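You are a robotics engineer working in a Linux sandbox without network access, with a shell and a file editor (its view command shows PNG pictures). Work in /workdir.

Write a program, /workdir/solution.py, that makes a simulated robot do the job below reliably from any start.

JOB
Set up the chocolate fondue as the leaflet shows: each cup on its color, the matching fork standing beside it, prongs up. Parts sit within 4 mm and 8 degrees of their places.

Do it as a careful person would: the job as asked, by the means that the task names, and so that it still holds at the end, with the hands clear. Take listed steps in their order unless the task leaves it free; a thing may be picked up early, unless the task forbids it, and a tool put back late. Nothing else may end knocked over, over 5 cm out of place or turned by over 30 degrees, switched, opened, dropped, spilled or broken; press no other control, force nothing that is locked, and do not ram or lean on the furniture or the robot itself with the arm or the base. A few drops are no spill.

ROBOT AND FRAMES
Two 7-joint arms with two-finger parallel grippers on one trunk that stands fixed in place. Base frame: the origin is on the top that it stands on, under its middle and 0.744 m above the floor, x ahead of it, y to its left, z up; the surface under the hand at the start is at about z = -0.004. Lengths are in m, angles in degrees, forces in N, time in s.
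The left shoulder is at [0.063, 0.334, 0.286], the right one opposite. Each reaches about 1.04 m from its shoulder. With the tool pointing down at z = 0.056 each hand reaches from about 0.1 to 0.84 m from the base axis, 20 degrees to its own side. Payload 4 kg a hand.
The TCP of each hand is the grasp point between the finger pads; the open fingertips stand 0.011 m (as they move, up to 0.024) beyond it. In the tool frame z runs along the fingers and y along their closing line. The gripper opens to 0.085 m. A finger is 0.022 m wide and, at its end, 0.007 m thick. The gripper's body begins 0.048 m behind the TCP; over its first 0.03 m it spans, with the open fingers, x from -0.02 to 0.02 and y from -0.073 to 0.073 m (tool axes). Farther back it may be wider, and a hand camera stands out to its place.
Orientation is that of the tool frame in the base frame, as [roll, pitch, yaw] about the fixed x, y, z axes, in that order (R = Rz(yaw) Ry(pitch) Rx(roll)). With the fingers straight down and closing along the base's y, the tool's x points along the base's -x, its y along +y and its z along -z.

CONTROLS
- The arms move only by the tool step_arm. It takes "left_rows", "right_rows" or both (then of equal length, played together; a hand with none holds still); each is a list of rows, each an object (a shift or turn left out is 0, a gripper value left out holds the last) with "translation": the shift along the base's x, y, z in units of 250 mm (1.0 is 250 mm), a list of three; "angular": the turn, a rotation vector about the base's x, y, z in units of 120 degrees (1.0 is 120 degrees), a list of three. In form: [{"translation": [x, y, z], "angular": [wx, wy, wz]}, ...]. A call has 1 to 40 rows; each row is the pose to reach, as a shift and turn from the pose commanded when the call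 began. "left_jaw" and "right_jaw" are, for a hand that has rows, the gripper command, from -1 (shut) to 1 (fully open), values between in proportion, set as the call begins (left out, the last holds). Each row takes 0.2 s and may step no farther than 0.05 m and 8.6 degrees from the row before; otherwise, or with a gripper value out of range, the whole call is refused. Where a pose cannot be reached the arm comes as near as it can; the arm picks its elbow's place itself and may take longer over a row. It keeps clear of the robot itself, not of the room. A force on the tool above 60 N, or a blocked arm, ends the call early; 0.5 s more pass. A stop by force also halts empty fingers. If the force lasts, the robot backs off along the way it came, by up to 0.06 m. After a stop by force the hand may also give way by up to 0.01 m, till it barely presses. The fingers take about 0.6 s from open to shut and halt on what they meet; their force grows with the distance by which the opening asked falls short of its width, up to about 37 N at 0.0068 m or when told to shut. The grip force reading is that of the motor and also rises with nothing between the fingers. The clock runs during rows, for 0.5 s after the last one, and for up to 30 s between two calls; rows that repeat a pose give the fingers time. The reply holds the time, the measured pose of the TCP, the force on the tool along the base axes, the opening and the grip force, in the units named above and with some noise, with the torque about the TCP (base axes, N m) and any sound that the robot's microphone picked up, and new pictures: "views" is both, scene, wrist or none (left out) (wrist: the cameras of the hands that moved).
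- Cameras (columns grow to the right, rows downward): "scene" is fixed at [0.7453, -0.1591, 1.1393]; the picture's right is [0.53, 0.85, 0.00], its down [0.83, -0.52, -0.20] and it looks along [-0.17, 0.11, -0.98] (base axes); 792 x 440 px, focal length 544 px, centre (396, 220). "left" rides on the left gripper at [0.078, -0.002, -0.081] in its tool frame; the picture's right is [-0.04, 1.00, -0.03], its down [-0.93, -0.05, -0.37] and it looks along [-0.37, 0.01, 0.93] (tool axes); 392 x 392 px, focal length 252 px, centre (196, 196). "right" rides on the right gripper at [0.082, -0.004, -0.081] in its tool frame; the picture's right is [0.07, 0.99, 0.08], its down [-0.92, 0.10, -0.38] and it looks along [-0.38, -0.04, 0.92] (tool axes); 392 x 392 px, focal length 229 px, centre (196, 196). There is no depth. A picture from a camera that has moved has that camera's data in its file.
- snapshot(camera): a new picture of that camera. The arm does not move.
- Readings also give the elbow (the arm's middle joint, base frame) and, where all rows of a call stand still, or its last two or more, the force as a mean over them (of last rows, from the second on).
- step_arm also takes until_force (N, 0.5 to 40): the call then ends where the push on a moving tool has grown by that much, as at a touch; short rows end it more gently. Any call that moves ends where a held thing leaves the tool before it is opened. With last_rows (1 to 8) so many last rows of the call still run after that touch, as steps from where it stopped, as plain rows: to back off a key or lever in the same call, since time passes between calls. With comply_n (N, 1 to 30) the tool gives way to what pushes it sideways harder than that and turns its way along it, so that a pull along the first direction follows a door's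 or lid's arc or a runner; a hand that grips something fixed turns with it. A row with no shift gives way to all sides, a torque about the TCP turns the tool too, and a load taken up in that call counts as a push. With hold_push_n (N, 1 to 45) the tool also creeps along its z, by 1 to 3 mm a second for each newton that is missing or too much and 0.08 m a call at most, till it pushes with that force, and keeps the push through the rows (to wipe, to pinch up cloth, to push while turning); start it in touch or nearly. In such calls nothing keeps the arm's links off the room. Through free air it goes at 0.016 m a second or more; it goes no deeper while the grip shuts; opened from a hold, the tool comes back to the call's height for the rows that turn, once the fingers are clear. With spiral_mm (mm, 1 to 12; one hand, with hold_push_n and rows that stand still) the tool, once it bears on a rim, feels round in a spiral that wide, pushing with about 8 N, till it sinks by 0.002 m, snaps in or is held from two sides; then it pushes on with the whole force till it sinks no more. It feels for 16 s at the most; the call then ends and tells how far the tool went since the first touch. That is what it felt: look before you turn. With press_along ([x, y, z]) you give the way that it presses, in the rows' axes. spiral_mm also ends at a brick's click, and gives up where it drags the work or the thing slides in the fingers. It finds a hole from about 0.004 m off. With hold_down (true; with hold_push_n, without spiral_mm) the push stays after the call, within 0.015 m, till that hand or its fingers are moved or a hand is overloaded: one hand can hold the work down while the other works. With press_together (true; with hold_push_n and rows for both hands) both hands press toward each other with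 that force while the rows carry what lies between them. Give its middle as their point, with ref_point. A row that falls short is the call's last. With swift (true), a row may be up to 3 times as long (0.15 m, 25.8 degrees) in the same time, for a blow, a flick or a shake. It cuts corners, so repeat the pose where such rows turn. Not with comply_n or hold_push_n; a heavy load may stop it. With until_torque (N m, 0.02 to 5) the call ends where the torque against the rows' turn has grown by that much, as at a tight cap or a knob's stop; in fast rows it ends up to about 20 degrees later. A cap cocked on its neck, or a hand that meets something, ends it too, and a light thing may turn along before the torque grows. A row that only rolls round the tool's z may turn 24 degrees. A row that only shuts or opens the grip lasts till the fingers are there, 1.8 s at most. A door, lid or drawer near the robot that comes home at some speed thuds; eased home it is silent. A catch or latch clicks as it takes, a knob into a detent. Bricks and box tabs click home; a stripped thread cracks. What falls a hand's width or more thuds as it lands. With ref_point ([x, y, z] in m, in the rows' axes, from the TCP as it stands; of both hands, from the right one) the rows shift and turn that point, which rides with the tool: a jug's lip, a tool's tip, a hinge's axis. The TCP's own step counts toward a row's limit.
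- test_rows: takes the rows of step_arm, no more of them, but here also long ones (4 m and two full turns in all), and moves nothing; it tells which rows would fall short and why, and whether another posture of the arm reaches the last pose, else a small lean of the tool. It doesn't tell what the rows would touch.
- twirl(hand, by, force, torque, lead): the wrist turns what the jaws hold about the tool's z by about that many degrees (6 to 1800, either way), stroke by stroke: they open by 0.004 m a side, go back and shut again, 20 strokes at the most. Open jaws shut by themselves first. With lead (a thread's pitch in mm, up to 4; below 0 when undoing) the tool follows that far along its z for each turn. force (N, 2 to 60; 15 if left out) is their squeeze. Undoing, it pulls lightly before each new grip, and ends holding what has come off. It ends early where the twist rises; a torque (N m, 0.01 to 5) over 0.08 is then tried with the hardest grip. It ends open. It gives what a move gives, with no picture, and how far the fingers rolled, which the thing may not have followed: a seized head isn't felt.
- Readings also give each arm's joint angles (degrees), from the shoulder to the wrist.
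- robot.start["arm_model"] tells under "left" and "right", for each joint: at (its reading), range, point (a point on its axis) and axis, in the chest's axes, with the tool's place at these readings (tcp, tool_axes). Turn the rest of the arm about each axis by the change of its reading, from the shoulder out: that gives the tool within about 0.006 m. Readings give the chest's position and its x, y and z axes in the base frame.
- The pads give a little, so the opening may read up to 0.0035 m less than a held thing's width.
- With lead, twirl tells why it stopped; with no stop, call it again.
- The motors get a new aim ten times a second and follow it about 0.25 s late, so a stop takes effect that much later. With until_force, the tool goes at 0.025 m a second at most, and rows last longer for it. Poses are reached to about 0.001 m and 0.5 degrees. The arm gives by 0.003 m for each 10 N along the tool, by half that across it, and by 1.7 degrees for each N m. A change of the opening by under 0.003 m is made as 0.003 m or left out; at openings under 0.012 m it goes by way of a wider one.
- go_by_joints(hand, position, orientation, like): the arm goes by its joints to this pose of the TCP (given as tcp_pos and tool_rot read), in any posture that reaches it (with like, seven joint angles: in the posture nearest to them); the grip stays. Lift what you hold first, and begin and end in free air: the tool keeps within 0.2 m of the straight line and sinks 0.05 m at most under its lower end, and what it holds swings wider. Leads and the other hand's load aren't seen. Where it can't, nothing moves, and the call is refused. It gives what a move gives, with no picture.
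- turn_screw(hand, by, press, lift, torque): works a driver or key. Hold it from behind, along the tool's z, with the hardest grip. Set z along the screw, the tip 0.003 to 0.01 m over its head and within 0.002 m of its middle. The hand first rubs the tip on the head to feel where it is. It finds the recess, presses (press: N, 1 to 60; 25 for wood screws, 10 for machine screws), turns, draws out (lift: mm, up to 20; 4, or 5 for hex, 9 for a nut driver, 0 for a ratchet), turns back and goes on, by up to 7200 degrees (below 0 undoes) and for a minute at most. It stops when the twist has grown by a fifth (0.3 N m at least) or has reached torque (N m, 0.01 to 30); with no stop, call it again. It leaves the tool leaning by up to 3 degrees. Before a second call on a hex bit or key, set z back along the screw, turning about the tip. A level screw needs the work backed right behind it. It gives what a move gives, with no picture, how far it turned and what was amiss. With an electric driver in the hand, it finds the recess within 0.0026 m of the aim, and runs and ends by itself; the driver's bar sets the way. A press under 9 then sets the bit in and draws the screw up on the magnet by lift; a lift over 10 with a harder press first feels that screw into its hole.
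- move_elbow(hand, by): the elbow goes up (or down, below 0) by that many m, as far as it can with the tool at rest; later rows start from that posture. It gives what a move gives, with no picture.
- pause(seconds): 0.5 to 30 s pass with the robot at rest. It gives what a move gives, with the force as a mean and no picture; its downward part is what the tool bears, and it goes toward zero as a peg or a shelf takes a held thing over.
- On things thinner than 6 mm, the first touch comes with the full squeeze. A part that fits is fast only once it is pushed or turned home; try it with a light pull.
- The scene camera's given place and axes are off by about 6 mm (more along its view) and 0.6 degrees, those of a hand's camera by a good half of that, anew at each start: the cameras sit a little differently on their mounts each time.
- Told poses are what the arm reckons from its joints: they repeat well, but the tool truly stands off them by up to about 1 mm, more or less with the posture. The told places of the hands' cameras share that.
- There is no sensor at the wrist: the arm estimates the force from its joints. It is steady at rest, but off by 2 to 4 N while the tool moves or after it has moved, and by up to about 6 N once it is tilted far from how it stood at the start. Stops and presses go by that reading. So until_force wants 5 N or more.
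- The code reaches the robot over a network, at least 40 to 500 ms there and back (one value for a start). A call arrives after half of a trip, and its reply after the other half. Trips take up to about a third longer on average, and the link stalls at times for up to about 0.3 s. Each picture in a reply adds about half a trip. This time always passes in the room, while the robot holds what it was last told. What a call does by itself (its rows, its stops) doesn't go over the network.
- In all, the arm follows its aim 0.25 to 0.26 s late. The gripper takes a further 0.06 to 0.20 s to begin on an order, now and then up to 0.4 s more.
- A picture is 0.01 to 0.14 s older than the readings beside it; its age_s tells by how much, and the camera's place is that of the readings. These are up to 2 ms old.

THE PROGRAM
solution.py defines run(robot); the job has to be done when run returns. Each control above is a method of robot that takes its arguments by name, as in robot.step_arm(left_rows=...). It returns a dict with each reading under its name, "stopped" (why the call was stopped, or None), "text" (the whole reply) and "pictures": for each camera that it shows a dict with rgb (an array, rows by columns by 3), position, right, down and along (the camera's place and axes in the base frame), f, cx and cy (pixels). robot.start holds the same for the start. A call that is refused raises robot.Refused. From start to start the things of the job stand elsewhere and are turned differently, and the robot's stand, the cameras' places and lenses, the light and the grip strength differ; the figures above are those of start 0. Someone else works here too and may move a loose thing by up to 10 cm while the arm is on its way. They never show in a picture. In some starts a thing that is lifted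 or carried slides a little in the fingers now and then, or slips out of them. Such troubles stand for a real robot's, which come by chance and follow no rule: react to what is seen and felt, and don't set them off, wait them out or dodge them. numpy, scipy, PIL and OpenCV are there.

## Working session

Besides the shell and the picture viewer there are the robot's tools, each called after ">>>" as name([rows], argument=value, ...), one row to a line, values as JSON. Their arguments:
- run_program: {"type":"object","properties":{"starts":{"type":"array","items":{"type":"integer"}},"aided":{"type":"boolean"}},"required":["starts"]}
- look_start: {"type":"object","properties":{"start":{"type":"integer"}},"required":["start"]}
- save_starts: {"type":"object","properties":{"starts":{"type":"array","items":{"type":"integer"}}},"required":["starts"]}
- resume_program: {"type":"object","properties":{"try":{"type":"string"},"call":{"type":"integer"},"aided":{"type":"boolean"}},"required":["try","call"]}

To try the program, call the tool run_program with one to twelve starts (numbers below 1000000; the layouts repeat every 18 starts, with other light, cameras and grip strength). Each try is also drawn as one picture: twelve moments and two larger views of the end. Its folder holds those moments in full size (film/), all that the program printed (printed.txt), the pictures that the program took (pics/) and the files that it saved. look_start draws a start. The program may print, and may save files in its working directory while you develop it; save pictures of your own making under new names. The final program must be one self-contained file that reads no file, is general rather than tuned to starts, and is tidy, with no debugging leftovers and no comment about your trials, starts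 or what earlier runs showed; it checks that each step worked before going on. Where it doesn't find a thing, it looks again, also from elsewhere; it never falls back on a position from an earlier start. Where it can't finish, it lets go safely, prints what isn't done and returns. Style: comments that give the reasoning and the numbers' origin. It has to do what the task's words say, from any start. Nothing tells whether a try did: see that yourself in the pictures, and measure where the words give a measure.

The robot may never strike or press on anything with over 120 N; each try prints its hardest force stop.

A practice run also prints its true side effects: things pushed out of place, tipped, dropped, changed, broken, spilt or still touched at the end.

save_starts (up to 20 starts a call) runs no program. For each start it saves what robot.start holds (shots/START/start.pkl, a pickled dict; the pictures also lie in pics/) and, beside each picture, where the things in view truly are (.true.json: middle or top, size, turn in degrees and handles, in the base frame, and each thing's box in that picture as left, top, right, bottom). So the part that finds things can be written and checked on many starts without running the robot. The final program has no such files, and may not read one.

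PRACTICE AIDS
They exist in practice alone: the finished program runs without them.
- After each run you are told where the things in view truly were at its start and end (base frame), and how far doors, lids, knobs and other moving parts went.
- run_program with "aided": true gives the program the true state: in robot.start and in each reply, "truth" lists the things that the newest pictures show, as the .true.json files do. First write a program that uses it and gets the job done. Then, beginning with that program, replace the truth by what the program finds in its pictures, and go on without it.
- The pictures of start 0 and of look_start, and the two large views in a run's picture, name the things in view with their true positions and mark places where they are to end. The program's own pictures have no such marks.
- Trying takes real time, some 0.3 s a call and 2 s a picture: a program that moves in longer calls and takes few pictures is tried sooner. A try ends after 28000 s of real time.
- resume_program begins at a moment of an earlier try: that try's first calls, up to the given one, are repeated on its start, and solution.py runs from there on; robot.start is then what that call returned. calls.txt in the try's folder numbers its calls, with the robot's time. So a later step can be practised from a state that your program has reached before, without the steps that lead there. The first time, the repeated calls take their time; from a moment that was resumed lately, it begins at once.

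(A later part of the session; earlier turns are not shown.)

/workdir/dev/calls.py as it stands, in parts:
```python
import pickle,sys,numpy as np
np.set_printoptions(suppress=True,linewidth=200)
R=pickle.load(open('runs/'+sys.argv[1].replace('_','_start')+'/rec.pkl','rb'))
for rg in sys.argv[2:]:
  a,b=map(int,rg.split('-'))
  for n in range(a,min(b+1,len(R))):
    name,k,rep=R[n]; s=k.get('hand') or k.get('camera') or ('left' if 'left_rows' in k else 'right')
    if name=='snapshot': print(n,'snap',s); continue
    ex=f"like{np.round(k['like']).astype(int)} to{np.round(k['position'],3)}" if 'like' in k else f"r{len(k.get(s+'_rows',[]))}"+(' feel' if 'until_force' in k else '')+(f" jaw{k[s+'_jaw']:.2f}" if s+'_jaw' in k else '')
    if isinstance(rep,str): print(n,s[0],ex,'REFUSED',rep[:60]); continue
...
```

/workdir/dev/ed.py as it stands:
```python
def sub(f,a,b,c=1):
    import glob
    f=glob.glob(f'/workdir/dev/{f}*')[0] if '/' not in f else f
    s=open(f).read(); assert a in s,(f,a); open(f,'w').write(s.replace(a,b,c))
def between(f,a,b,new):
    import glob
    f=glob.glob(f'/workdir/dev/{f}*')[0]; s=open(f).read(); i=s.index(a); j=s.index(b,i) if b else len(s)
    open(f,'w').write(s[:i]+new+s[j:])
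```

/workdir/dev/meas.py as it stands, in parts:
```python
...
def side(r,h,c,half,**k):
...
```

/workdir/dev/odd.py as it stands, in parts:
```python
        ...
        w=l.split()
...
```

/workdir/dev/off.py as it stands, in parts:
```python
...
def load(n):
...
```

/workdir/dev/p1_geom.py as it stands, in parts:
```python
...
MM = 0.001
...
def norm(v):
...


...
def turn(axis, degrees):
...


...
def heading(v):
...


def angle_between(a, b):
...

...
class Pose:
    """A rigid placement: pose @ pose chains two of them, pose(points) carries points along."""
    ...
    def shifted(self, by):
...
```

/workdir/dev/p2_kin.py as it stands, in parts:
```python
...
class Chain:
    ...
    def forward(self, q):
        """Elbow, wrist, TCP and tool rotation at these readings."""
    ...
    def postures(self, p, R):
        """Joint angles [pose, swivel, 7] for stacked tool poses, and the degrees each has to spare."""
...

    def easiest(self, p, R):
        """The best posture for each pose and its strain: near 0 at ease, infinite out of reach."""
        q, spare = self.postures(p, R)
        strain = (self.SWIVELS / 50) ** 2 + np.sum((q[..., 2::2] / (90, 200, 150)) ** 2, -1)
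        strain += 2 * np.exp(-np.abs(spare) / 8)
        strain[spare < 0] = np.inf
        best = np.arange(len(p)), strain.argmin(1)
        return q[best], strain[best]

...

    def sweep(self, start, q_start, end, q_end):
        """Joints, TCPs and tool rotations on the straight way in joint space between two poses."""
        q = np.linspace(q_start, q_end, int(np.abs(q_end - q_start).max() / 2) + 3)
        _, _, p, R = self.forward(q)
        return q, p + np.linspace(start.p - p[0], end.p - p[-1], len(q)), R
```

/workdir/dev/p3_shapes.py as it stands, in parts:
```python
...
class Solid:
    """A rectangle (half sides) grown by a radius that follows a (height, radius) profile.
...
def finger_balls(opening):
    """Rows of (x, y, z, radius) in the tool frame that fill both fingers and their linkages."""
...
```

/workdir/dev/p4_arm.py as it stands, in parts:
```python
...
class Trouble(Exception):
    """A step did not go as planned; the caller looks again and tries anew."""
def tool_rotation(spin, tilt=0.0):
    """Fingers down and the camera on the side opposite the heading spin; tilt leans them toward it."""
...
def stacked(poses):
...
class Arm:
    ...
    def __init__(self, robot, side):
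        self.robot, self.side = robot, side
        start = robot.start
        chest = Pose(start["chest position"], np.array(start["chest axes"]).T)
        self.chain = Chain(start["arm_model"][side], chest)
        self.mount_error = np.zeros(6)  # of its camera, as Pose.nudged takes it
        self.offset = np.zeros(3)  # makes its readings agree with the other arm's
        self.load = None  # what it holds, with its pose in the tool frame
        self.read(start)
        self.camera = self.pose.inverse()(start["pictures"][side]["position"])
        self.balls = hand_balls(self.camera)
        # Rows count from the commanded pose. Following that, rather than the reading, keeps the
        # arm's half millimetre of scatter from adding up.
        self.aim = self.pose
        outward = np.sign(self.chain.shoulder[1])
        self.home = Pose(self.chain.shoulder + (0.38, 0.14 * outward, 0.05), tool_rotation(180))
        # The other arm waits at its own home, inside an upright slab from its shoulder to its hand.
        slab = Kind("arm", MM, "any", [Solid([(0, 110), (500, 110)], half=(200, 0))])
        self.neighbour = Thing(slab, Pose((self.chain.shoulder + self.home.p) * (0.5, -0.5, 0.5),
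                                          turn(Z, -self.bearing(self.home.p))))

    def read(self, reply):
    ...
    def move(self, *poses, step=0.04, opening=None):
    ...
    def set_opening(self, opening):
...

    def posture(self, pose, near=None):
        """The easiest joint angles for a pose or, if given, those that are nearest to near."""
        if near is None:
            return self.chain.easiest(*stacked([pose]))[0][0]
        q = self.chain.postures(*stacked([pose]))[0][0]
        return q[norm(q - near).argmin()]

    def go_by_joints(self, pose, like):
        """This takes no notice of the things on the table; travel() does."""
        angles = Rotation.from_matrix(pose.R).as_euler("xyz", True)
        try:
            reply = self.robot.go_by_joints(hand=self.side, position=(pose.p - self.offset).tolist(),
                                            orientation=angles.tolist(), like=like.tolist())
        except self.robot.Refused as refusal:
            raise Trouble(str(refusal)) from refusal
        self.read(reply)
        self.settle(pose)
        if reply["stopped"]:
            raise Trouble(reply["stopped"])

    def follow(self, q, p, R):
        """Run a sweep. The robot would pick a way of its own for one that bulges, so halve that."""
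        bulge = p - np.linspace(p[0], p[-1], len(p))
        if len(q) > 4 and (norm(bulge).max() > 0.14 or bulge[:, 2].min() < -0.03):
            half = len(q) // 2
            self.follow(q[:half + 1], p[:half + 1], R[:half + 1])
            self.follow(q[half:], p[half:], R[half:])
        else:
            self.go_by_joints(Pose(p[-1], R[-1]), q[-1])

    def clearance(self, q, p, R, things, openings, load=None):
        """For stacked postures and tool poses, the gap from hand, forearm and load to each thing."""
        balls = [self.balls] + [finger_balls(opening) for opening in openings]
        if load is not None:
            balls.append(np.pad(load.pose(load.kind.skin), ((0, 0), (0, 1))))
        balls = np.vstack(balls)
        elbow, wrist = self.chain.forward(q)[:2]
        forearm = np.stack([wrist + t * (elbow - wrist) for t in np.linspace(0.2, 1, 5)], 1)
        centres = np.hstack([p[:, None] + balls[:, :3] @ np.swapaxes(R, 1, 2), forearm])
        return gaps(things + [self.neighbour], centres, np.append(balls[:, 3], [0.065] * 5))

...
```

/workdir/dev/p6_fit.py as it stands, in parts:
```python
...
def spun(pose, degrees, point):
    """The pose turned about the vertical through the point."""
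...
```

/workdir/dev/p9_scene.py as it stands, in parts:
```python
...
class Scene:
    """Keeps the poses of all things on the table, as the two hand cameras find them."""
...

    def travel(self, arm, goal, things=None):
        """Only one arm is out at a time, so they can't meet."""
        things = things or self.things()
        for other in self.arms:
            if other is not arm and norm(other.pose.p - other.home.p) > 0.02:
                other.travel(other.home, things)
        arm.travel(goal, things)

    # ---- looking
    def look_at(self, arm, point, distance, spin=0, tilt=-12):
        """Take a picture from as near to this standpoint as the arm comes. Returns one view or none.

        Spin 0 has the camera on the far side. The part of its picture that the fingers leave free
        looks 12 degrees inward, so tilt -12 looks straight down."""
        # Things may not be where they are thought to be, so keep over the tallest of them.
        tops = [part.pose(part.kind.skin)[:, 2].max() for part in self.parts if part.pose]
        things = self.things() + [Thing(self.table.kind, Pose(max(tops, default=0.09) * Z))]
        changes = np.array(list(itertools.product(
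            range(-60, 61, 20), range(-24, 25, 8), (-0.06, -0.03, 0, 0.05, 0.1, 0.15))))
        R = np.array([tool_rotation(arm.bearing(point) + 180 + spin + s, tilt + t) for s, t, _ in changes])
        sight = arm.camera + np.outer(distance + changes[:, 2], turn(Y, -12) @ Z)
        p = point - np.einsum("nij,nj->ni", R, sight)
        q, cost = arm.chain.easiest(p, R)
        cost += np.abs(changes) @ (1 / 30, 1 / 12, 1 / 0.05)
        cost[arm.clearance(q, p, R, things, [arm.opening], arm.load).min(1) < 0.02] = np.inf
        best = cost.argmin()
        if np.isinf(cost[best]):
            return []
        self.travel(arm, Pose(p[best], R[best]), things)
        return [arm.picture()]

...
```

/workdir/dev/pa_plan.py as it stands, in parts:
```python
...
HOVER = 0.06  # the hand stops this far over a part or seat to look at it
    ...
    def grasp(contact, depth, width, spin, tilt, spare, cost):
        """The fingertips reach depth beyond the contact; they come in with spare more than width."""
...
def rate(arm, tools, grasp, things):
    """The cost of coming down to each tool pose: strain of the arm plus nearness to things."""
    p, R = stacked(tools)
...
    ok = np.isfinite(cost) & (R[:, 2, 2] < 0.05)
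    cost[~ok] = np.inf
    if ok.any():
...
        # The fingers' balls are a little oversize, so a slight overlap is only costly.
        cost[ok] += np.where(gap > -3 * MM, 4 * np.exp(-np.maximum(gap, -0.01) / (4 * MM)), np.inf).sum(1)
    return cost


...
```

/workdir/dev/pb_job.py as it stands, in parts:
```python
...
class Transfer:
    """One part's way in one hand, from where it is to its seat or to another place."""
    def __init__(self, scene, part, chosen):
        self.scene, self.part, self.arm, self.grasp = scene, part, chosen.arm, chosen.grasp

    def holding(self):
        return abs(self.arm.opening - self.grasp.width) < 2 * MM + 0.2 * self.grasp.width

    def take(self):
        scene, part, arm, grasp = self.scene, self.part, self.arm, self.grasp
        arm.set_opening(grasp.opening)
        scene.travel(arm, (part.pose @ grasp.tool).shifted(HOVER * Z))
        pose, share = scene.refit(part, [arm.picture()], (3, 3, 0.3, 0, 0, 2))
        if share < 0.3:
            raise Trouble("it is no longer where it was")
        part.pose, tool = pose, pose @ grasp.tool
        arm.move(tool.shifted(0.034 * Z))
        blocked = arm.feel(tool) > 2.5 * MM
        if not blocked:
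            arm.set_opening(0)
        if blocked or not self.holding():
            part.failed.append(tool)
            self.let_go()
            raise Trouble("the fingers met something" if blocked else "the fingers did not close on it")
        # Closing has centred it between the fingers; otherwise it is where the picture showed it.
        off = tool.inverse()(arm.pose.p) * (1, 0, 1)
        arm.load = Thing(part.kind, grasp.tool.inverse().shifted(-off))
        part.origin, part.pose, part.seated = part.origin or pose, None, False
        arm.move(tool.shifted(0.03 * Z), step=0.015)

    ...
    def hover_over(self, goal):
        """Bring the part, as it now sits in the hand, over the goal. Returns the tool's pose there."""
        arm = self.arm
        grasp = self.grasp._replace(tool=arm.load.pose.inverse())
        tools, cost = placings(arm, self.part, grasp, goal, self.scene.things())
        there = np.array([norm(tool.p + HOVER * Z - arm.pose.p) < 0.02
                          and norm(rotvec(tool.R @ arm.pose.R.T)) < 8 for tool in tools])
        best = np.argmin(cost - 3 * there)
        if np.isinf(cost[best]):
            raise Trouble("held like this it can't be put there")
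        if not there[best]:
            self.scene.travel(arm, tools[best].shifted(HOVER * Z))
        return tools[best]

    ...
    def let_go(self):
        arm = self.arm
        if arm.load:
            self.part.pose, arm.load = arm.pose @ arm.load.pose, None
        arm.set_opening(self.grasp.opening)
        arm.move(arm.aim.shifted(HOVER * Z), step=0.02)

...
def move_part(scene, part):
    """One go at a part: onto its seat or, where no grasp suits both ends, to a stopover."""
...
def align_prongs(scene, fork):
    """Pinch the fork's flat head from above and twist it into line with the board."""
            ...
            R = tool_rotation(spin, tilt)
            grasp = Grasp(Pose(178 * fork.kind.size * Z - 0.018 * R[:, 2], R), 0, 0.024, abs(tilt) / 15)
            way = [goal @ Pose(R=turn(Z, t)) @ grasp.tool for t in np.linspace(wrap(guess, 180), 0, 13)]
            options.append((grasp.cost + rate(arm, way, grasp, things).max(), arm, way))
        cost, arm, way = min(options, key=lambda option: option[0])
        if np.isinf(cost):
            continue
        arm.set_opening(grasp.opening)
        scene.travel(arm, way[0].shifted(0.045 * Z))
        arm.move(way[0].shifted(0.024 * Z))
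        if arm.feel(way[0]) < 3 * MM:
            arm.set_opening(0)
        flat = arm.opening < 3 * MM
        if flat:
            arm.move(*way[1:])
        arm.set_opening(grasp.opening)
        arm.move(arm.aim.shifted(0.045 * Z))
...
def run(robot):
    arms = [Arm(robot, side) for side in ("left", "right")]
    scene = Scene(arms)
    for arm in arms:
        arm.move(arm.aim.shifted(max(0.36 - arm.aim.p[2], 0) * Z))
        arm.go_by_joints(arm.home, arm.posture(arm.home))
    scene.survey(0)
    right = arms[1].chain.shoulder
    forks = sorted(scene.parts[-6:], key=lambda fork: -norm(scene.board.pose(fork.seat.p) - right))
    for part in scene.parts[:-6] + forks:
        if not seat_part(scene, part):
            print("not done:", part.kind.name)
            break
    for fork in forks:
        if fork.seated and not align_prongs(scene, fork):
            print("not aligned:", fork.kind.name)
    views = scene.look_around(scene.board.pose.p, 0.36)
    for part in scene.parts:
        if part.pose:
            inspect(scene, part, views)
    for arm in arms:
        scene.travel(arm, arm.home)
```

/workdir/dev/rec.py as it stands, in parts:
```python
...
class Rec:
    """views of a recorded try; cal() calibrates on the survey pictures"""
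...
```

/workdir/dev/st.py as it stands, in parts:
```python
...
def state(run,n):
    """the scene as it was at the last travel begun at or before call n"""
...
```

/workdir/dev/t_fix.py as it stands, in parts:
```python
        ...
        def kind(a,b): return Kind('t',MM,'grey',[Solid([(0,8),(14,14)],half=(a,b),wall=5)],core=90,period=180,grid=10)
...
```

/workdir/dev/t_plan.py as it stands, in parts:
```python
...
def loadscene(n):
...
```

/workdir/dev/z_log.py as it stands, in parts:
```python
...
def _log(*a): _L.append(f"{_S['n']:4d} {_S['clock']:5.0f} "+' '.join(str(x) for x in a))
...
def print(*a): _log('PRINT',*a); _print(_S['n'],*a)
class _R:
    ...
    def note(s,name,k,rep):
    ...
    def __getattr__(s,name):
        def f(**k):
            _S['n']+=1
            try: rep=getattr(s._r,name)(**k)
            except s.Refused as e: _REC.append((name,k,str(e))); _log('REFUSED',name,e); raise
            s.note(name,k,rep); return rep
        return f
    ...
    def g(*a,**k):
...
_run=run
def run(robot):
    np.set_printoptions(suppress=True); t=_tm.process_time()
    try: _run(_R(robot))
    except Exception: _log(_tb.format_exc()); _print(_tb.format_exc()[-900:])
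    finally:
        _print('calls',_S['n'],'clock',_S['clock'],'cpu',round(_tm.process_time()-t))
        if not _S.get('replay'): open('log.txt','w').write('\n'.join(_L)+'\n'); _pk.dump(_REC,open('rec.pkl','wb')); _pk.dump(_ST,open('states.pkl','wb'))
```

View /tmp/m.png

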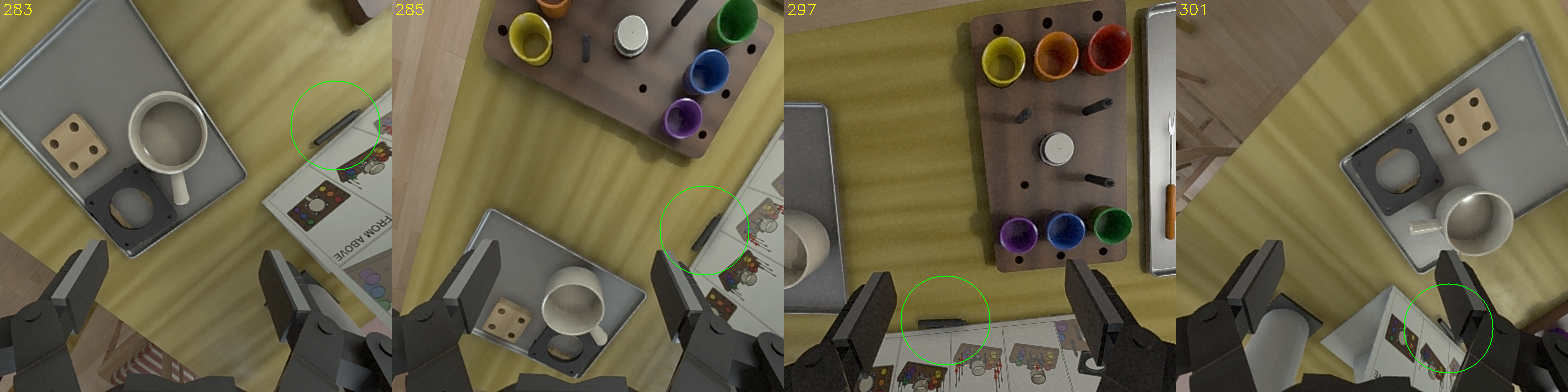

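```bash
cd /workdir
cat > /tmp/e.py <<'E'
exec(open('dev/ed.py').read())
between('p2',"    def easiest(","    def sweep(",'''    def easiest(self, p, R, drop=0.0):
        """For each pose, the best posture from which the tool can go straight down by drop.

        Also returns its strain: near 0 at ease, infinite out of reach."""
        (q, spare), (q_low, spare_low) = self.postures(p, R), self.postures(p - drop * Z, R)
        spare = np.min([spare, spare_low, 35 - np.abs(q_low - q).max(-1)], 0)
        strain = (self.SWIVELS / 50) ** 2 + np.sum((q[..., 2::2] / (90, 200, 150)) ** 2, -1)
        strain += 2 * np.exp(-np.abs(spare) / 8) + (q[..., 5] < 0)
        strain[spare < 0] = np.inf
        best = np.arange(len(p)), strain.argmin(1)
        return q[best], strain[best]

    def raised(self, pose, q, heights):
        """Pose and posture with the tool at least at each height, by the least moves of the joints."""
        low, high = np.minimum(self.low, q), np.maximum(self.high, q)
        error = pose.p - self.forward(q)[2]
        for height in heights:
            if height > pose.p[2] + 3 * MM:
                _, wrist, tcp, R = self.forward(q + np.eye(8, 7, -1))
                marks = np.hstack([wrist, tcp, tcp + 0.1 * R[..., 0]])
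                slopes, rise = marks[1:] - marks[0], np.tile(min(height - pose.p[2], 0.02) * Z, 3)
                q = np.clip(q + np.linalg.solve(slopes @ slopes.T + 2e-7 * np.eye(7), slopes @ rise), low, high)
                _, _, tcp, R = self.forward(q)
                pose = Pose(tcp + error, R)
            yield pose, q

''')
between('p2',"    def sweep(",None,'''    def sweep(self, start, q_start, end, q_end):
        """Joints, TCPs and tool rotations on the straight way in joint space between two poses."""
        q = np.linspace(q_start, q_end, int(np.abs(q_end - q_start).max() / 2) + 3)
        _, _, p, R = self.forward(q)
        R[-1] = end.R
        return q, p + np.linspace(start.p - p[0], end.p - p[-1], len(q)), R


''')
between('p4',"    def posture(self","    def go_by_joints",'''    def posture(self, pose, drop=0.0):
        return self.chain.easiest(*stacked([pose]), drop)[0][0]

''')
between('p4',"    def follow(","    def clearance(","")
sub('p4',"        elbow, wrist = self.chain.forward(q)[:2]\n","        elbow, wrist = self.chain.forward(q)[0], p - self.chain.hand * R[..., 2]\n")
between('p4',"    def travel(",None,'''    def way_to(self, goal, things, drop):
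        """Three sweeps, up, across and down, on the lowest clear way: a lost load then falls least."""
        start, end = (self.aim, self.joints), (goal, self.posture(goal, drop))
        heights = np.arange(min(self.aim.p[2], goal.p[2], 0.5), 0.55, 0.012)
        best = -0.012, None  # where no way has all the room, a third of it will do
        for up, over in zip(self.chain.raised(*start, heights), self.chain.raised(*end, heights)):
            legs = [self.chain.sweep(*a, *b) for a, b in ((start, up), (up, over), (over, end))]
            rise, across, fall = (self.clearance(*leg, things, self.opening, self.load) for leg in legs)
            # Near its two ends the hand may stay as close to a thing as it is there.
            spare = min(across.min() - self.ROOM, *(
                3 * np.min(gap - np.minimum(gap[0] - 3 * MM, 6 * MM)) for gap in (rise, fall[::-1])))
            if spare >= 0:
                return legs
            best = max(best, (spare, legs), key=lambda way: way[0])
        if best[1] is None:
            raise Trouble("there is no clear way")
        return best[1]

    def travel(self, goal, things, drop=0.0):
        """The robot picks a way of its own for some long sweeps, so go 55 degrees at a time at most."""
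        for q, p, R in self.way_to(goal, things, drop):
            hops = int(np.ceil(np.abs(q[-1] - q[0]).max() / 55))
            for k in np.linspace(0, len(q) - 1, hops + 1).round().astype(int)[1:]:
                self.go_by_joints(Pose(p[k], R[k]), q[k])
        if norm(self.pose.p - goal.p) > 5 * MM:
            raise Trouble("the arm fell short")


''')
sub('p4',"things, openings, load=None)","things, opening, load=None)")
sub('p4',"balls = [self.balls] + [finger_balls(opening) for opening in openings]","balls = [self.balls, finger_balls(opening)]")
sub('p4',"Solid([(0, 110), (500, 110)]","Solid([(0, 95), (500, 95)]")
sub('p9',"[arm.opening], arm.load)","arm.opening, arm.load)")
sub('p9',"def travel(self, arm, goal, things=None):","def travel(self, arm, goal, things=None, drop=0.0):")
sub('p9',"        arm.travel(goal, things)\n","        arm.travel(goal, things, drop)\n")
between('pa',"    q, cost = arm.chain.easiest(p, R)\n","        # The fingers' balls",'''    q, cost = arm.chain.easiest(p + HOVER * Z, R, HOVER)
    ok = np.isfinite(cost) & (R[:, 2, 2] < 0.05)
    cost[~ok] = np.inf
    if ok.any():
        gap = np.min([arm.clearance(q[ok], p[ok] + lift * Z, R[ok], things, grasp.opening)
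                      for lift in (0, 0.012, 0.03, HOVER)], 0)
        gap[:, -1] -= arm.ROOM  # to the other arm
''')
sub('pb',"scene.travel(arm, (part.pose @ grasp.tool).shifted(HOVER * Z))","scene.travel(arm, (part.pose @ grasp.tool).shifted(HOVER * Z), drop=HOVER)")
sub('pb',"self.scene.travel(arm, tools[best].shifted(HOVER * Z))","self.scene.travel(arm, tools[best].shifted(HOVER * Z), drop=HOVER)")
sub('pb',"scene.travel(arm, way[0].shifted(0.045 * Z))","scene.travel(arm, way[0].shifted(HOVER * Z), drop=HOVER)")
sub('pb',"(3, 3, 0.3, 0, 0, 2))","(1.2, 1.2, 0.3, 0, 0, 1.5))")
sub('pb',"arm.move(arm.aim.shifted(HOVER * Z), step=0.02)","arm.move(arm.aim.shifted(0.015 * Z - 0.045 * arm.aim.axis), step=0.02)")
sub('pb',"""        self.scene, self.part, self.arm, self.grasp = scene, part, chosen.arm, chosen.grasp

    def holding(self):
        return abs(self.arm.opening - self.grasp.width) < 2 * MM + 0.2 * self.grasp.width
""","""        self.scene, self.part, self.arm, self.grasp = scene, part, chosen.arm, chosen.grasp
        # The full grip would crush the tea light's foil cup; 2 mm of squeeze give about half of it.
        self.squeezed = self.grasp.width - 2 * MM if part.sort == "light" else 0

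    def holding(self):
        opening, width = self.arm.opening, self.grasp.width
        return opening > self.squeezed + 0.6 * MM and abs(opening - width) < 2 * MM + 0.2 * width
""")
sub('pb',"""        if not blocked:
            arm.set_opening(0)""","""        if not blocked:
            arm.set_opening(self.squeezed)""")
sub('/workdir/dev/z_log.py',"            s.note(name,k,rep); return rep","""            last=next(r[2] for r in _REC[::-1] if 'clock' in r[2] and 'left_tcp_pos' in r[2]); cpu=_tm.process_time()-_S.get('t',0); _S['t']=_tm.process_time()
            if name=='go_by_joints' and _REC[-1][0]!='snapshot':
                j=k['hand']+'_joint angles'; dq=np.abs(np.subtract(rep[j],last[j])).max(); dt=rep['clock']-last['clock']-cpu; off=np.abs(np.subtract(rep[j],k['like'])).max()
                if dt>2+dq/20 or off>15: _log('SLOW',f'dq{dq:.0f} dt{dt:.1f} off{off:.0f}')
            s.note(name,k,rep); return rep""")
E
python3 /tmp/e.py && sh dev/mk.sh
cat > dev/t_dry.py <<'E'
"""kinematic dry run of the whole job on recorded scenes; args: run_start[:seed of a board shove]"""
exec(open('dev/st.py').read()); _n=__name__; __name__='x'; exec(open('dev/t_plan.py').read().split('\n',1)[1])
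def ik(a,pose):
    q=a.joints.copy()
    for _ in range(12):
        _,w,t,R=a.chain.forward(q+np.eye(8,7,-1)); m=np.hstack([w,t,t+.1*R[...,0]]); s=m[1:]-m[0]
        e=np.hstack([pose.p-a.chain.hand*pose.axis,pose.p,pose.p+.1*pose.R[:,0]])-m[0]; e*=min(1,.03/(norm(e)+1e-9))
        q=q+np.linalg.solve(s@s.T+1e-7*np.eye(7),s@e)
    return q
def play(a,rows,opening=None,**k):
    for r in rows[::4]+rows[-1:]: a.joints=ik(a,r)
    over=np.maximum(a.joints-a.chain.high,a.chain.low-a.joints)-a.chain.MARGINS
    if over.max()>0: OUT.append(f'LIMIT j{over.argmax()+1}')
    a.pose=a.aim=rows[-1]
    if opening is not None: a.opening=opening or getattr(a,'w',0)
def gbj(a,pose,like): a.pose=a.aim=pose; a.joints=like; N[0]+=1; N[1]=max(N[1],pose.p[2]*bool(a.load))
Arm.play=play; Arm.go_by_joints=gbj; Arm.picture=lambda a:None
_feel=Arm.feel; Arm.feel=lambda a,p:(_feel(a,p.shifted(4*MM*Z*bool(a.load))),4*MM*bool(a.load))[1]
Scene.refit=lambda s,p,*a:(p.pose,1); Scene.sight_board=lambda s,v:s.board.pose; Transfer.check_grip=lambda *a:0; Transfer.holding=lambda s:True
_take=Transfer.take
def take(s): s.arm.w=s.grasp.width; OUT.append(s.arm.side[0]+'%.0f'%angle_between((s.part.pose@s.grasp.tool).axis,-Z)); _take(s); s.arm.w=0
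Transfer.take=take
_plan=plan
def plan(*a):
    P=_plan(*a)
    if sys._getframe(1).f_code.co_name=='move_part': OUT.append('%.0f'%P.cost if P else 'inf')
    return P
def getscene(n):
    if n.startswith('01') and n[:3]>='015':
        sc=state(n,Rec(n).first+1)[0]
    else: sc=loadscene(n)
    for a in sc.arms: gbj(a,a.home,a.posture(a.home))
    return sc
N=[0,0]; OUT=[]
if _n=='__main__':
  for arg in sys.argv[1:]:
    n,*seed=arg.split(':'); sc=getscene(n); t=time.time(); line=[]
    forks=fork_order(sc)
    for part in sc.parts[:-6]+forks:
        if seed and part is forks[0]:
            r=np.random.default_rng(int(seed[0])); d=Pose(turn(Z,r.uniform(0,360))@X*.08)@spun(Pose(),r.uniform(-15,15),sc.board.pose.p)
            for th in [sc.board]+sc.parts[:-6]: th.pose=d@th.pose
        OUT.clear(); N[1]=0
        try:
            for _ in range(3):
                if not part.seated: move_part(sc,part)
        except Trouble as e: OUT.append('TROUBLE '+str(e))
        if not part.seated: OUT.append('FAIL'); part.origin=part.pose; part.pose=sc.board.pose@part.seat; part.seated=True
        if part.sort=='fork' or len(OUT)>2 or float(OUT[0])>6: line.append(part.kind.name[:3]+part.sort[0]+' '+' '.join(OUT)+' h%.0f'%(N[1]*100))
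    for f in forks:
        OUT.clear()
        try:
            if not align_prongs(sc,f): OUT.append('NOALIGN')
        except Trouble as e: OUT.append('TROUBLE '+str(e))
        if OUT: line.append('al '+f.kind.name[:3]+' '+' '.join(OUT))
    print(arg,sc.board.pose.p[:2].round(2),round(heading(sc.board.pose.R[:,0])),'%.0fs'%(time.time()-t),'|'.join(line),flush=True)
E
python3 - <<'E'
exec(open('/workdir/dev/ed.py').read())
sub('pb',"""    right = arms[1].chain.shoulder
    forks = sorted(scene.parts[-6:], key=lambda fork: -norm(scene.board.pose(fork.seat.p) - right))
""","    forks = fork_order(scene)\n")
sub('pb',"def run(robot):",'''def fork_order(scene):
    """The hand comes to a fork's hole from the side, so the middle holes go first, then the far ones."""
    right = scene.arms[1].chain.shoulder
    return sorted(scene.parts[-6:], key=lambda fork: (
        abs(fork.seat.p[1]) > MM, -norm(scene.board.pose(fork.seat.p) - right)))


def run(robot):''')
E
export OMP_NUM_THREADS=1; (python3 dev/t_dry.py 014_0 015_37 015_38 015_39 015_40 014_5 015_42 & python3 dev/t_dry.py 015_43 100 101 102 106 107 > /tmp/b.txt; wait; cat /tmp/b.txt)
```

```text
014_0 [ 0.51 -0.06] -24 65s bluf 7 r10 h19|oraf 16 r45 h18|gref 16 r10 7 r40 h29|purf 4 r34 h16|redf inf r0 4 l34 TROUBLE there is no clear way FAIL h8|yelf 10 r20 h27
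015_37 [0.44 0.05] 102 19s bluf 7 r45 h26|oraf 9 r28 h13|purf 5 l34 h26|gref 7 l28 h37|yelf 8 r28 h17|redf 6 r28 h34
015_38 [0.46 0.02] 86 41s bluf inf r10 5 r40 h25|oraf 5 l45 h14|purf 6 r40 h28|gref 11 r0 6 l20 h32|yelf 8 r10 h17|redf 8 r28 h20
015_39 [ 0.44 -0.08] 99 38s bluf inf r10 6 r45 h26|oraf 12 r40 h14|purf inf r10 6 r40 h25|gref inf r0 9 r50 h27|yelf 10 r20 h22|redf 8 r10 h32
015_40 [ 0.56 -0.08] 79 14s bluf 7 r20 TROUBLE there is no clear way FAIL h9|oraf 9 r34 h13|purf 6 r45 h29|gref 9 r20 h24|yelf 8 r20 h31|redf 8 r10 h37
014_5 [ 0.46 -0.02] 87 26s bluf inf r10 5 r45 h26|oraf 7 r28 h13|purf 10 r28 LIMIT j4 h25|gref inf r10 LIMIT j4 6 r40 h30|yelf 8 r20 h19|redf 8 r10 h14
015_42 [ 0.53 -0.09] 173 16s oraf 14 r20 h17|bluf 7 r20 h18|yelf 8 r20 TROUBLE there is no clear way FAIL h0|redf 6 r20 TROUBLE there is no clear way FAIL h0|purf 5 r45 TROUBLE there is no clear way FAIL h0|gref 7 r28 TROUBLE there is no clear way FAIL h0|al ora TROUBLE there is no clear way|al blu TROUBLE there is no clear way|al yel TROUBLE there is no clear way|al red TROUBLE there is no clear way|al pur TROUBLE there is no clear way|al gre TROUBLE there is no clear way
015_43 [ 0.51 -0.12] 176 18s oraf 7 r28 h25|bluf 8 r20 h19|yelf 8 r20 h27|redf 7 r10 h28|purf 5 r40 h28|gref 8 r10 h39
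100 [ 0.44 -0.02] 67 37s bluf inf r10 5 r45 h24|oraf 7 r34 h13|purf 8 r20 h22|gref inf r0 5 l28 h45|yelf 9 r10 h16|redf 9 r10 h16
101 [0.47 0.04] 175 36s oraf 7 r28 h22|bluf 10 r20 h21|yelf 15 r0 6 r45 h32|redf 6 r20 h16|purf 5 l28 h32|gref 7 r20 h17
102 [0.51 0.02] 97 22s bluf 7 r50 h26|oraf 12 r28 h14|purf 9 r40 h23|gref 9 r34 h24|yelf 7 r28 h18|redf 6 r28 h37
106 [0.5  0.06] 84 16s bluf inf r10 5 r40 h25|oraf 5 r28 h13|purf 5 l28 h31|gref 9 l10 TROUBLE there is no clear way FAIL h9|yelf 8 r10 h16|redf 8 r10 h14
107 [0.51 0.08] 95 14s bluf 6 r34 h26|oraf 9 r28 h13|purf 7 l10 h46|gref 6 l20 TROUBLE there is no clear way FAIL h8|yelf 8 r34 h23|redf 6 r34 h17
```

```bash
cd /workdir && cat > /tmp/dbg.py <<'E'
_way=Arm.way_to; DBG=[0]
def way_to(self,goal,things,drop):
    try: return _way(self,goal,things,drop)
    except Trouble:
        if DBG[0]==id(self): raise
        DBG[0]=id(self); names=[t.kind.name for t in things]+['arm']
        start, end = (self.aim, self.joints), (goal, self.posture(goal, drop)); print(self.side,self.aim.p.round(2),goal.p.round(2),self.load and self.load.kind.name)
        heights = np.arange(min(self.aim.p[2], goal.p[2], 0.5), 0.55, 0.012)
        for up, over in list(zip(self.chain.raised(*start, heights), self.chain.raised(*end, heights)))[::9]:
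            legs = [self.chain.sweep(*a, *b) for a, b in ((start, up), (up, over), (end,over))]
            G = [self.clearance(*leg, things, self.opening, self.load) for leg in legs]
            print('  ',' '.join(f"{names[g.min(0).argmin()]} {g.min()*1000:.0f}/{g[0,g.min(0).argmin()]*1000:.0f}," for g in G),up[0].p.round(2),up[1].astype(int),over[0].p.round(2),over[1].astype(int))
        raise
Arm.way_to=way_to
E
sed "s/^N=\[0,0\]/exec(open('\/tmp\/dbg.py').read()); N=[0,0]/" dev/t_dry.py > /tmp/t_dry.py; export OMP_NUM_THREADS=1; (python3 /tmp/t_dry.py 015_40 015_42 & python3 /tmp/t_dry.py 106 107 > /tmp/b.txt; wait; cat /tmp/b.txt) | cut -c1-190
```

```text
right [ 0.46 -0.46  0.06] [0.58 0.09 0.13] blue fork
   yellow fork 32/32, pot -35/935, blue cup 24/24, [ 0.46 -0.46  0.06] [  3  35  34 130 -94  24 -73] [0.58 0.09 0.13] [  64   74    0   47   65   91 -124]
   yellow fork 32/32, pot -14/935, arm 16/41, [ 0.46 -0.46  0.16] [  16   20   50  125  -54   30 -107] [0.57 0.09 0.16] [  64   70    0   48   65   92 -122]
   yellow fork 32/32, arm 4/935, arm 1/41, [ 0.46 -0.46  0.27] [  36    9   67  114  -26   45 -132] [0.57 0.08 0.27] [  64   62    0   46   65   95 -114]
   yellow fork 32/32, arm 6/935, arm -4/41, [ 0.46 -0.46  0.38] [  47   -1   70   97   -7   62 -150] [0.58 0.08 0.38] [  64   57    1   38   67  100 -103]
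   yellow fork 32/32, arm 7/935, arm -10/41, [ 0.45 -0.46  0.49] [  48   -1   70   78   -7   81 -153] [0.57 0.07 0.46] [ 64  57   3  24  70 106 -84]
015_40 [ 0.56 -0.08] 79 18s bluf 7 r20 TROUBLE there is no clear way FAIL h9|oraf 9 r34 h13|purf 6 r45 h29|gref 9 r20 h24|yelf 8 r20 h31|redf 8 r10 h37
right [ 0.36 -0.01  0.09] [ 0.48 -0.49  0.08] None
   leaflet 6/6, green cup -23/935, yellow fork 52/52, [ 0.36 -0.01  0.09] [  81   72   20   65   25   98 -141] [ 0.48 -0.49  0.08] [  0  33  36 123 -75  27 -89]
   arm -15/28, arm -15/-15, yellow fork 52/52, [ 0.36 -0.01  0.19] [  82   62   22   67   28  103 -137] [ 0.48 -0.49  0.19] [  14   22   53  117  -47   39 -113]
   arm -25/28, arm -16/-16, yellow fork 52/52, [ 0.37 -0.    0.29] [  83   53   24   64   33  108 -129] [ 0.47 -0.49  0.3 ] [  26   13   65  105  -28   54 -130]
   arm -37/28, arm -12/-12, yellow fork 52/52, [0.41 0.04 0.4 ] [  83   46   26   52   39  108 -116] [ 0.47 -0.49  0.41] [  32    7   69   88  -19   71 -141]
   arm -52/28, arm -9/-9, yellow fork 52/52, [0.46 0.08 0.52] [  80   46   28   30   43  108 -100] [ 0.47 -0.49  0.51] [  27    9   68   67  -21   90 -143]
015_42 [ 0.53 -0.09] 173 19s oraf 14 r20 h17|bluf 7 r20 h18|yelf 8 r20 TROUBLE there is no clear way FAIL h0|redf 6 r20 TROUBLE there is no clear way FAIL h0|purf 5 r45 TROUBLE there is no c
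left [ 0.47 -0.28  0.06] [0.47 0.24 0.13] green fork
   arm 25/25, pot -49/935, blue fork 22/22, [ 0.47 -0.28  0.06] [ 59  70   0  32   8  71 123] [0.47 0.24 0.13] [-32  78 -40  66 -16  99 130]
   arm 24/25, purple fork -44/935, blue fork 19/22, [ 0.47 -0.27  0.15] [ 59  65   0  24   8  85 125] [0.47 0.24 0.16] [-32  74 -41  67 -18 100 128]
   arm 24/25, orange fork -14/67, blue fork 19/22, [ 0.41 -0.17  0.19] [ 59  64   0  24   9 108 129] [0.47 0.24 0.27] [-34  64 -44  69 -24 105 122]
   arm 24/25, pot -1/935, blue fork 15/22, [ 0.41 -0.17  0.19] [ 59  63   0  24  10 108 135] [0.49 0.22 0.38] [-35  56 -48  64 -32 108 113]
   arm 24/25, orange fork -3/65, blue fork -2/22, [ 0.42 -0.16  0.2 ] [ 59  63   0  24  12 108 141] [0.52 0.2  0.49] [-33  50 -51  52 -38 108 100]
106 [0.5  0.06] 84 22s bluf inf r10 5 r40 h25|oraf 5 r28 h13|purf 5 l28 h31|gref 9 l10 TROUBLE there is no clear way FAIL h9|yelf 8 r10 h16|redf 8 r10 h14
left [ 0.52 -0.24  0.05] [0.44 0.25 0.13] green fork
   tray 26/26, pot -42/935, blue fork 18/18, [ 0.52 -0.24  0.05] [ 58  68   0  40  20  64 -74] [0.44 0.25 0.13] [-32  62 -22  86 -29  85 -35]
   tray 26/26, purple fork -41/935, blue fork 18/18, [ 0.52 -0.24  0.16] [ 58  62   0  33  19  76 -70] [0.44 0.25 0.16] [-33  58 -23  86 -30  88 -37]
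   tray 26/26, orange fork -7/97, blue fork 18/18, [ 0.49 -0.19  0.22] [ 58  61   0  24  19  96 -64] [0.44 0.25 0.27] [-34  47 -25  85 -33  96 -44]
   tray 26/26, orange fork -0/36, blue fork 16/18, [ 0.47 -0.13  0.22] [ 58  62   0  24  21 108 -54] [0.44 0.25 0.38] [-35  39 -28  79 -38 107 -53]
   tray 26/26, orange fork 7/32, blue fork -2/18, [ 0.48 -0.12  0.23] [ 59  62   1  24  24 108 -42] [0.49 0.24 0.48] [-35  33 -30  64 -45 108 -67]
107 [0.51 0.08] 95 20s bluf 6 r34 h26|oraf 9 r28 h13|purf 7 l10 h46|gref 6 l20 TROUBLE there is no clear way FAIL h8|yelf 8 r34 h23|redf 6 r34 h17
```

```bash
cd /workdir && cat > /tmp/e.py <<'E'
exec(open('dev/ed.py').read())
between('p2',"        low, high = np.minimum(self.low, q)","    def sweep(",'''        error = pose.p - self.forward(q)[2]
        for height in heights:
            if height > pose.p[2] + 3 * MM:
                _, _, tcp, R = self.forward(q + np.eye(8, 7, -1))
                marks = np.hstack([tcp, 0.15 * R[..., 0], 0.15 * R[..., 2]])
                slopes, rise = marks[1:] - marks[0], min(height - pose.p[2], 0.02)
                for _ in range(2):  # the second time without the joints that would pass their limits
                    move = np.linalg.solve(slopes @ slopes.T + 2e-7 * np.eye(7), slopes[:, 2] * rise)
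                    slopes[np.where(move > 0, q > self.high, q < self.low)] = 0
                q = q + move
                pose = Pose(*self.forward(q)[2:]).shifted(error)
            yield pose, q

''')
between('p4',"    def way_to(","    def travel(",'''    def routes(self, start, end):
        """Lists of stations: up, across and down, ever higher; then by way of random postures."""
        heights = np.arange(min(start[0].p[2], end[0].p[2], 0.4), 0.45, 0.012)
        ups, overs = (list(self.chain.raised(*station, heights)) for station in (start, end))
        for up, over in zip(ups, overs):
            yield start, up, over, end
        random, at_ease = np.random.default_rng(0), self.posture(self.home)
        for k, m in random.integers(len(heights), size=(300, 2)):
            q = random.normal((ups[k][1] + overs[m][1] + at_ease) / 3, 20)
            q = np.clip(q, self.chain.low, self.chain.high)
            via = Pose(*self.chain.forward(q)[2:])
            if np.all(np.abs(via.p - (0.5, 0, 0.3)) < (0.25, 0.5, 0.2)):  # over the table
                yield start, ups[k], (via, q), overs[m], end

    def way_to(self, goal, things, drop):
        """The sweeps of the lowest clear way: a lost load then falls least."""
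        best = -0.012, None  # where no way has all the room, a third of it will do
        for stations in self.routes((self.aim, self.joints), (goal, self.posture(goal, drop))):
            legs = [self.chain.sweep(*a, *b) for a, b in zip(stations, stations[1:])]
            rise, *across, fall = (self.clearance(*leg, things, self.opening, self.load) for leg in legs)
            # Near its two ends the hand may stay as close to a thing as it is there.
            spare = min(np.vstack(across).min() - self.ROOM, *(
                3 * np.min(gap - np.minimum(gap[0] - 3 * MM, 6 * MM)) for gap in (rise, fall[::-1])))
            if spare >= 0:
                return legs
            best = max(best, (spare, legs), key=lambda way: way[0])
        if best[1] is None:
            raise Trouble("there is no clear way")
        return best[1]

''')
sub('p4',"(0.38, 0.14 * outward, 0.05), tool_rotation(180))","(0.31, 0.21 * outward, 0.05), tool_rotation(180))")
E
python3 /tmp/e.py; export OMP_NUM_THREADS=1; (python3 dev/t_dry.py 014_0 015_37 015_38 015_39 015_40 014_5 015_42 015_38:1 015_39:2 015_40:3 & python3 dev/t_dry.py 015_43 100 101 102 106 107 100:4 101:5 102:6 > /tmp/b.txt; wait; cat /tmp/b.txt) | cut -c1-260
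```

```text
014_0 [ 0.51 -0.06] -24 68s bluf 7 r10 h18|oraf 15 r40 h18|gref 16 r10 7 r40 h29|purf 4 r34 h16|redf inf r0 4 l34 h37|yelf 10 r20 h26
015_37 [0.44 0.05] 102 18s bluf 7 r45 h27|oraf 9 r28 h13|purf 5 l34 h26|gref 5 l45 h24|yelf 8 r28 h17|redf 6 r28 h34
015_38 [0.46 0.02] 86 18s bluf inf r10 5 r40 h25|oraf 5 l45 h14|purf 6 r40 h27|gref 5 l28 h30|yelf 8 r10 h17|redf 8 r28 h20
015_39 [ 0.44 -0.08] 99 45s bluf inf r10 6 r45 h26|oraf 12 r40 h14|purf inf r10 6 r40 h26|gref inf r0 8 r50 h32|yelf 10 r20 h23|redf 8 r10 h37
015_40 [ 0.56 -0.08] 79 16s bluf 7 r20 h24|oraf 9 r34 h13|purf 6 r45 h26|gref 7 r20 h25|yelf 8 r20 h30|redf 8 r10 h37
014_5 [ 0.46 -0.02] 87 35s bluf inf r10 5 r40 h26|oraf 7 r28 h13|purf 6 l28 h32|gref inf r0 5 l28 h30|yelf 8 r20 h20|redf 8 r10 h14
015_42 [ 0.53 -0.09] 173 22s oraf 12 l28 h23|bluf 7 r20 h18|yelf 8 r20 h27|redf 6 r20 h18|purf 5 r34 h28|gref 7 r28 h23
015_38:1 [0.39 0.02] 99 14s bluf 10 r28 h15|oraf 5 l34 h24|purf 5 r34 h27|gref 5 l28 h35|yelf 9 r20 h13|redf 8 r10 h15
015_39:2 [ 0.44 -0.  ] 93 29s bluf inf r10 5 r45 h24|oraf 12 r34 h14|purf inf r10 6 r40 h28|gref inf r10 6 r45 h25|yelf 9 r20 h13|redf 8 r10 h36
015_40:3 [ 0.63 -0.03] 72 17s bluf 7 r20 h24|oraf 8 r34 h13|purf 10 r50 h29|gref 7 r10 h25|yelf 8 r20 h14|redf 7 r20 h16
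015_43 [ 0.51 -0.12] 176 19s oraf 7 r28 h25|bluf 8 r20 h19|yelf 8 r20 h27|redf 7 r10 h27|purf 5 r34 h28|gref 8 r10 h39
100 [ 0.44 -0.02] 67 37s bluf inf r10 5 r40 h24|oraf 7 r34 h13|purf 7 l28 h30|gref inf r0 5 l28 h23|yelf 9 r10 h16|redf 9 r10 h16
101 [0.47 0.04] 175 37s oraf 7 r28 h22|bluf 10 r20 h22|yelf 15 r0 6 r45 h32|redf 5 l28 h13|purf 5 l28 h32|gref 5 l45 h16
102 [0.51 0.02] 97 26s bluf 7 r50 h22|oraf 12 r28 h14|purf 5 l40 h31|gref 9 r34 h25|yelf 7 r28 h18|redf 6 r28 h36
106 [0.5  0.06] 84 21s bluf inf r10 5 r40 h26|oraf 5 r28 h13|purf 5 l28 h31|gref 5 l34 h25|yelf 8 r10 h16|redf 8 r10 h14
107 [0.51 0.08] 95 20s bluf 6 r34 h26|oraf 9 r28 h13|purf 7 l10 h28|gref 5 l28 h27|yelf 8 r34 h23|redf 6 r34 h17
100:4 [ 0.51 -0.05] 67 32s bluf 9 r10 h21|oraf 7 r28 h13|purf 7 l28 h31|gref inf r0 5 r34 h33|yelf 9 r10 h16|redf 9 r10 h15
101:5 [ 0.5  -0.04] -176 18s oraf 9 l10 h25|bluf 9 r20 h22|yelf 10 r20 h28|redf 6 r20 h17|purf 5 l28 h31|gref 7 r20 h16
102:6 [ 0.43 -0.  ] 93 30s bluf 7 r40 h23|oraf 11 r28 h14|purf 5 l40 h25|gref inf r0 6 l34 h36|yelf 7 r28 h15|redf 6 r28 h32
```

```bash
cd /workdir && grep -A22 "TAKE pot" runs/015_start39/log.txt | cut -c1-120 | tail -20; grep -h -A9 "TAKE pot" runs/015_start{37,38,40,42}/log.txt | grep -E "grip|took" | cut -c1-120
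```

```text
 275   586     pot err[0.2 0.2 0.2] tilt 0/0 yaw -100/-99
 277   592   feel left -0.4 [ 0.2 -0.3]
 278   594   shut 0.0067
 279   595   took 0.0067
 281   603   fit check_grip 0.50 v1 [-0.2  1.3  1.4] [ 1.9 -1.3  0. ]
 281   603   fit check_grip 0.47 v1 [-0.7  1.4  2.1] [-1.4  1.1  0. ]
 281   603     grip 0.0067 err[ 2.3 -0.5  6. ] tilt 2/2 yaw 99/100
 281   603   fit fit_board 0.00 v1 [0. 0. 0.] [0. 0. 0.]
 281   603   fit sight_board 0.62 v1 [0.4 0.1 1. ] [ 0.  0. -0.]
 283   607   feel left 8.4 [ 0.7 -0.6]
 284   609   feel left 7.8 [ 0.  -0.1]
 287   612   fit check_grip 0.46 v1 [ 0.4 -0.3  0.3] [-1.9  0.9 -0.1]
 287   612   fit check_grip 0.49 v1 [ 0.6 -0.3  0.6] [-3.1  1.8 -0.6]
 287   612     grip 0.0067 err[ 0.8 -1.1  2. ] tilt 3/4 yaw 99/100
 287   612   fit fit_board 0.00 v1 [0. 0. 0.] [0. 0. 0.]
 287   612   fit sight_board 0.64 v1 [0.2 0.2 1.1] [ 0.  0. -0.]
 289   616   feel left 5.5 [ 0.2 -0.7]
 292   619   fit inspect 0.83 v1 [-1.8  0.8  0.4] [-0.4  0.6 -0.1]
 292   619   fit inspect 0.72 v1 [ 0.2  0.2 -0.4] [0.  0.1 0.6]
 292   619     pot err[ 0.3 -0.1  0.3] tilt 0/0 yaw 100/100
 269   496   took 0.0067
 271   498   fit check_grip 0.59 v1 [-0.1  1.3 -0.3] [-1.4 -0.6  0.3]
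 271   498   fit check_grip 0.57 v1 [-1.   0.4  1.7] [ 0.1 -0.   1.4]
 271   498     grip 0.0067 err[-1.   0.5  0. ] tilt 1/1 yaw 102/103
 290   521   took 0.0035
 292   529   fit check_grip 0.46 v1 [ 0.4  1.5 -0.5] [-1.3  0.1  0.3]
 292   529   fit check_grip 0.47 v1 [ 0.7  1.8 -1.2] [-1.6  0.1  0.1]
 292   529     grip 0.0035 err[-0.4 -0.8  0.9] tilt 1/1 yaw 85/86
 263   517   took 0.0064
 265   525   fit check_grip 0.44 v1 [ 0.3  1.5 -0.3] [ 0.3 -0.2 -0.1]
 265   525   fit check_grip 0.43 v1 [0.  0.3 1.9] [ 1.3 -0.5 -0.4]
 265   525     grip 0.0064 err[ 0.6 -0.3  3. ] tilt 0/1 yaw 80/81
 344   639   took 0.0068
 346   642   fit check_grip 0.44 v1 [-0.3  1.2 -0.5] [-1.3 -0.   0.5]
 346   642   fit check_grip 0.45 v1 [-0.2  1.5 -0.1] [-0.9  0.   0.6]
 346   642     grip 0.0068 err[ 0.2 -0.6 -0.9] tilt 2/2 yaw 172/173
```

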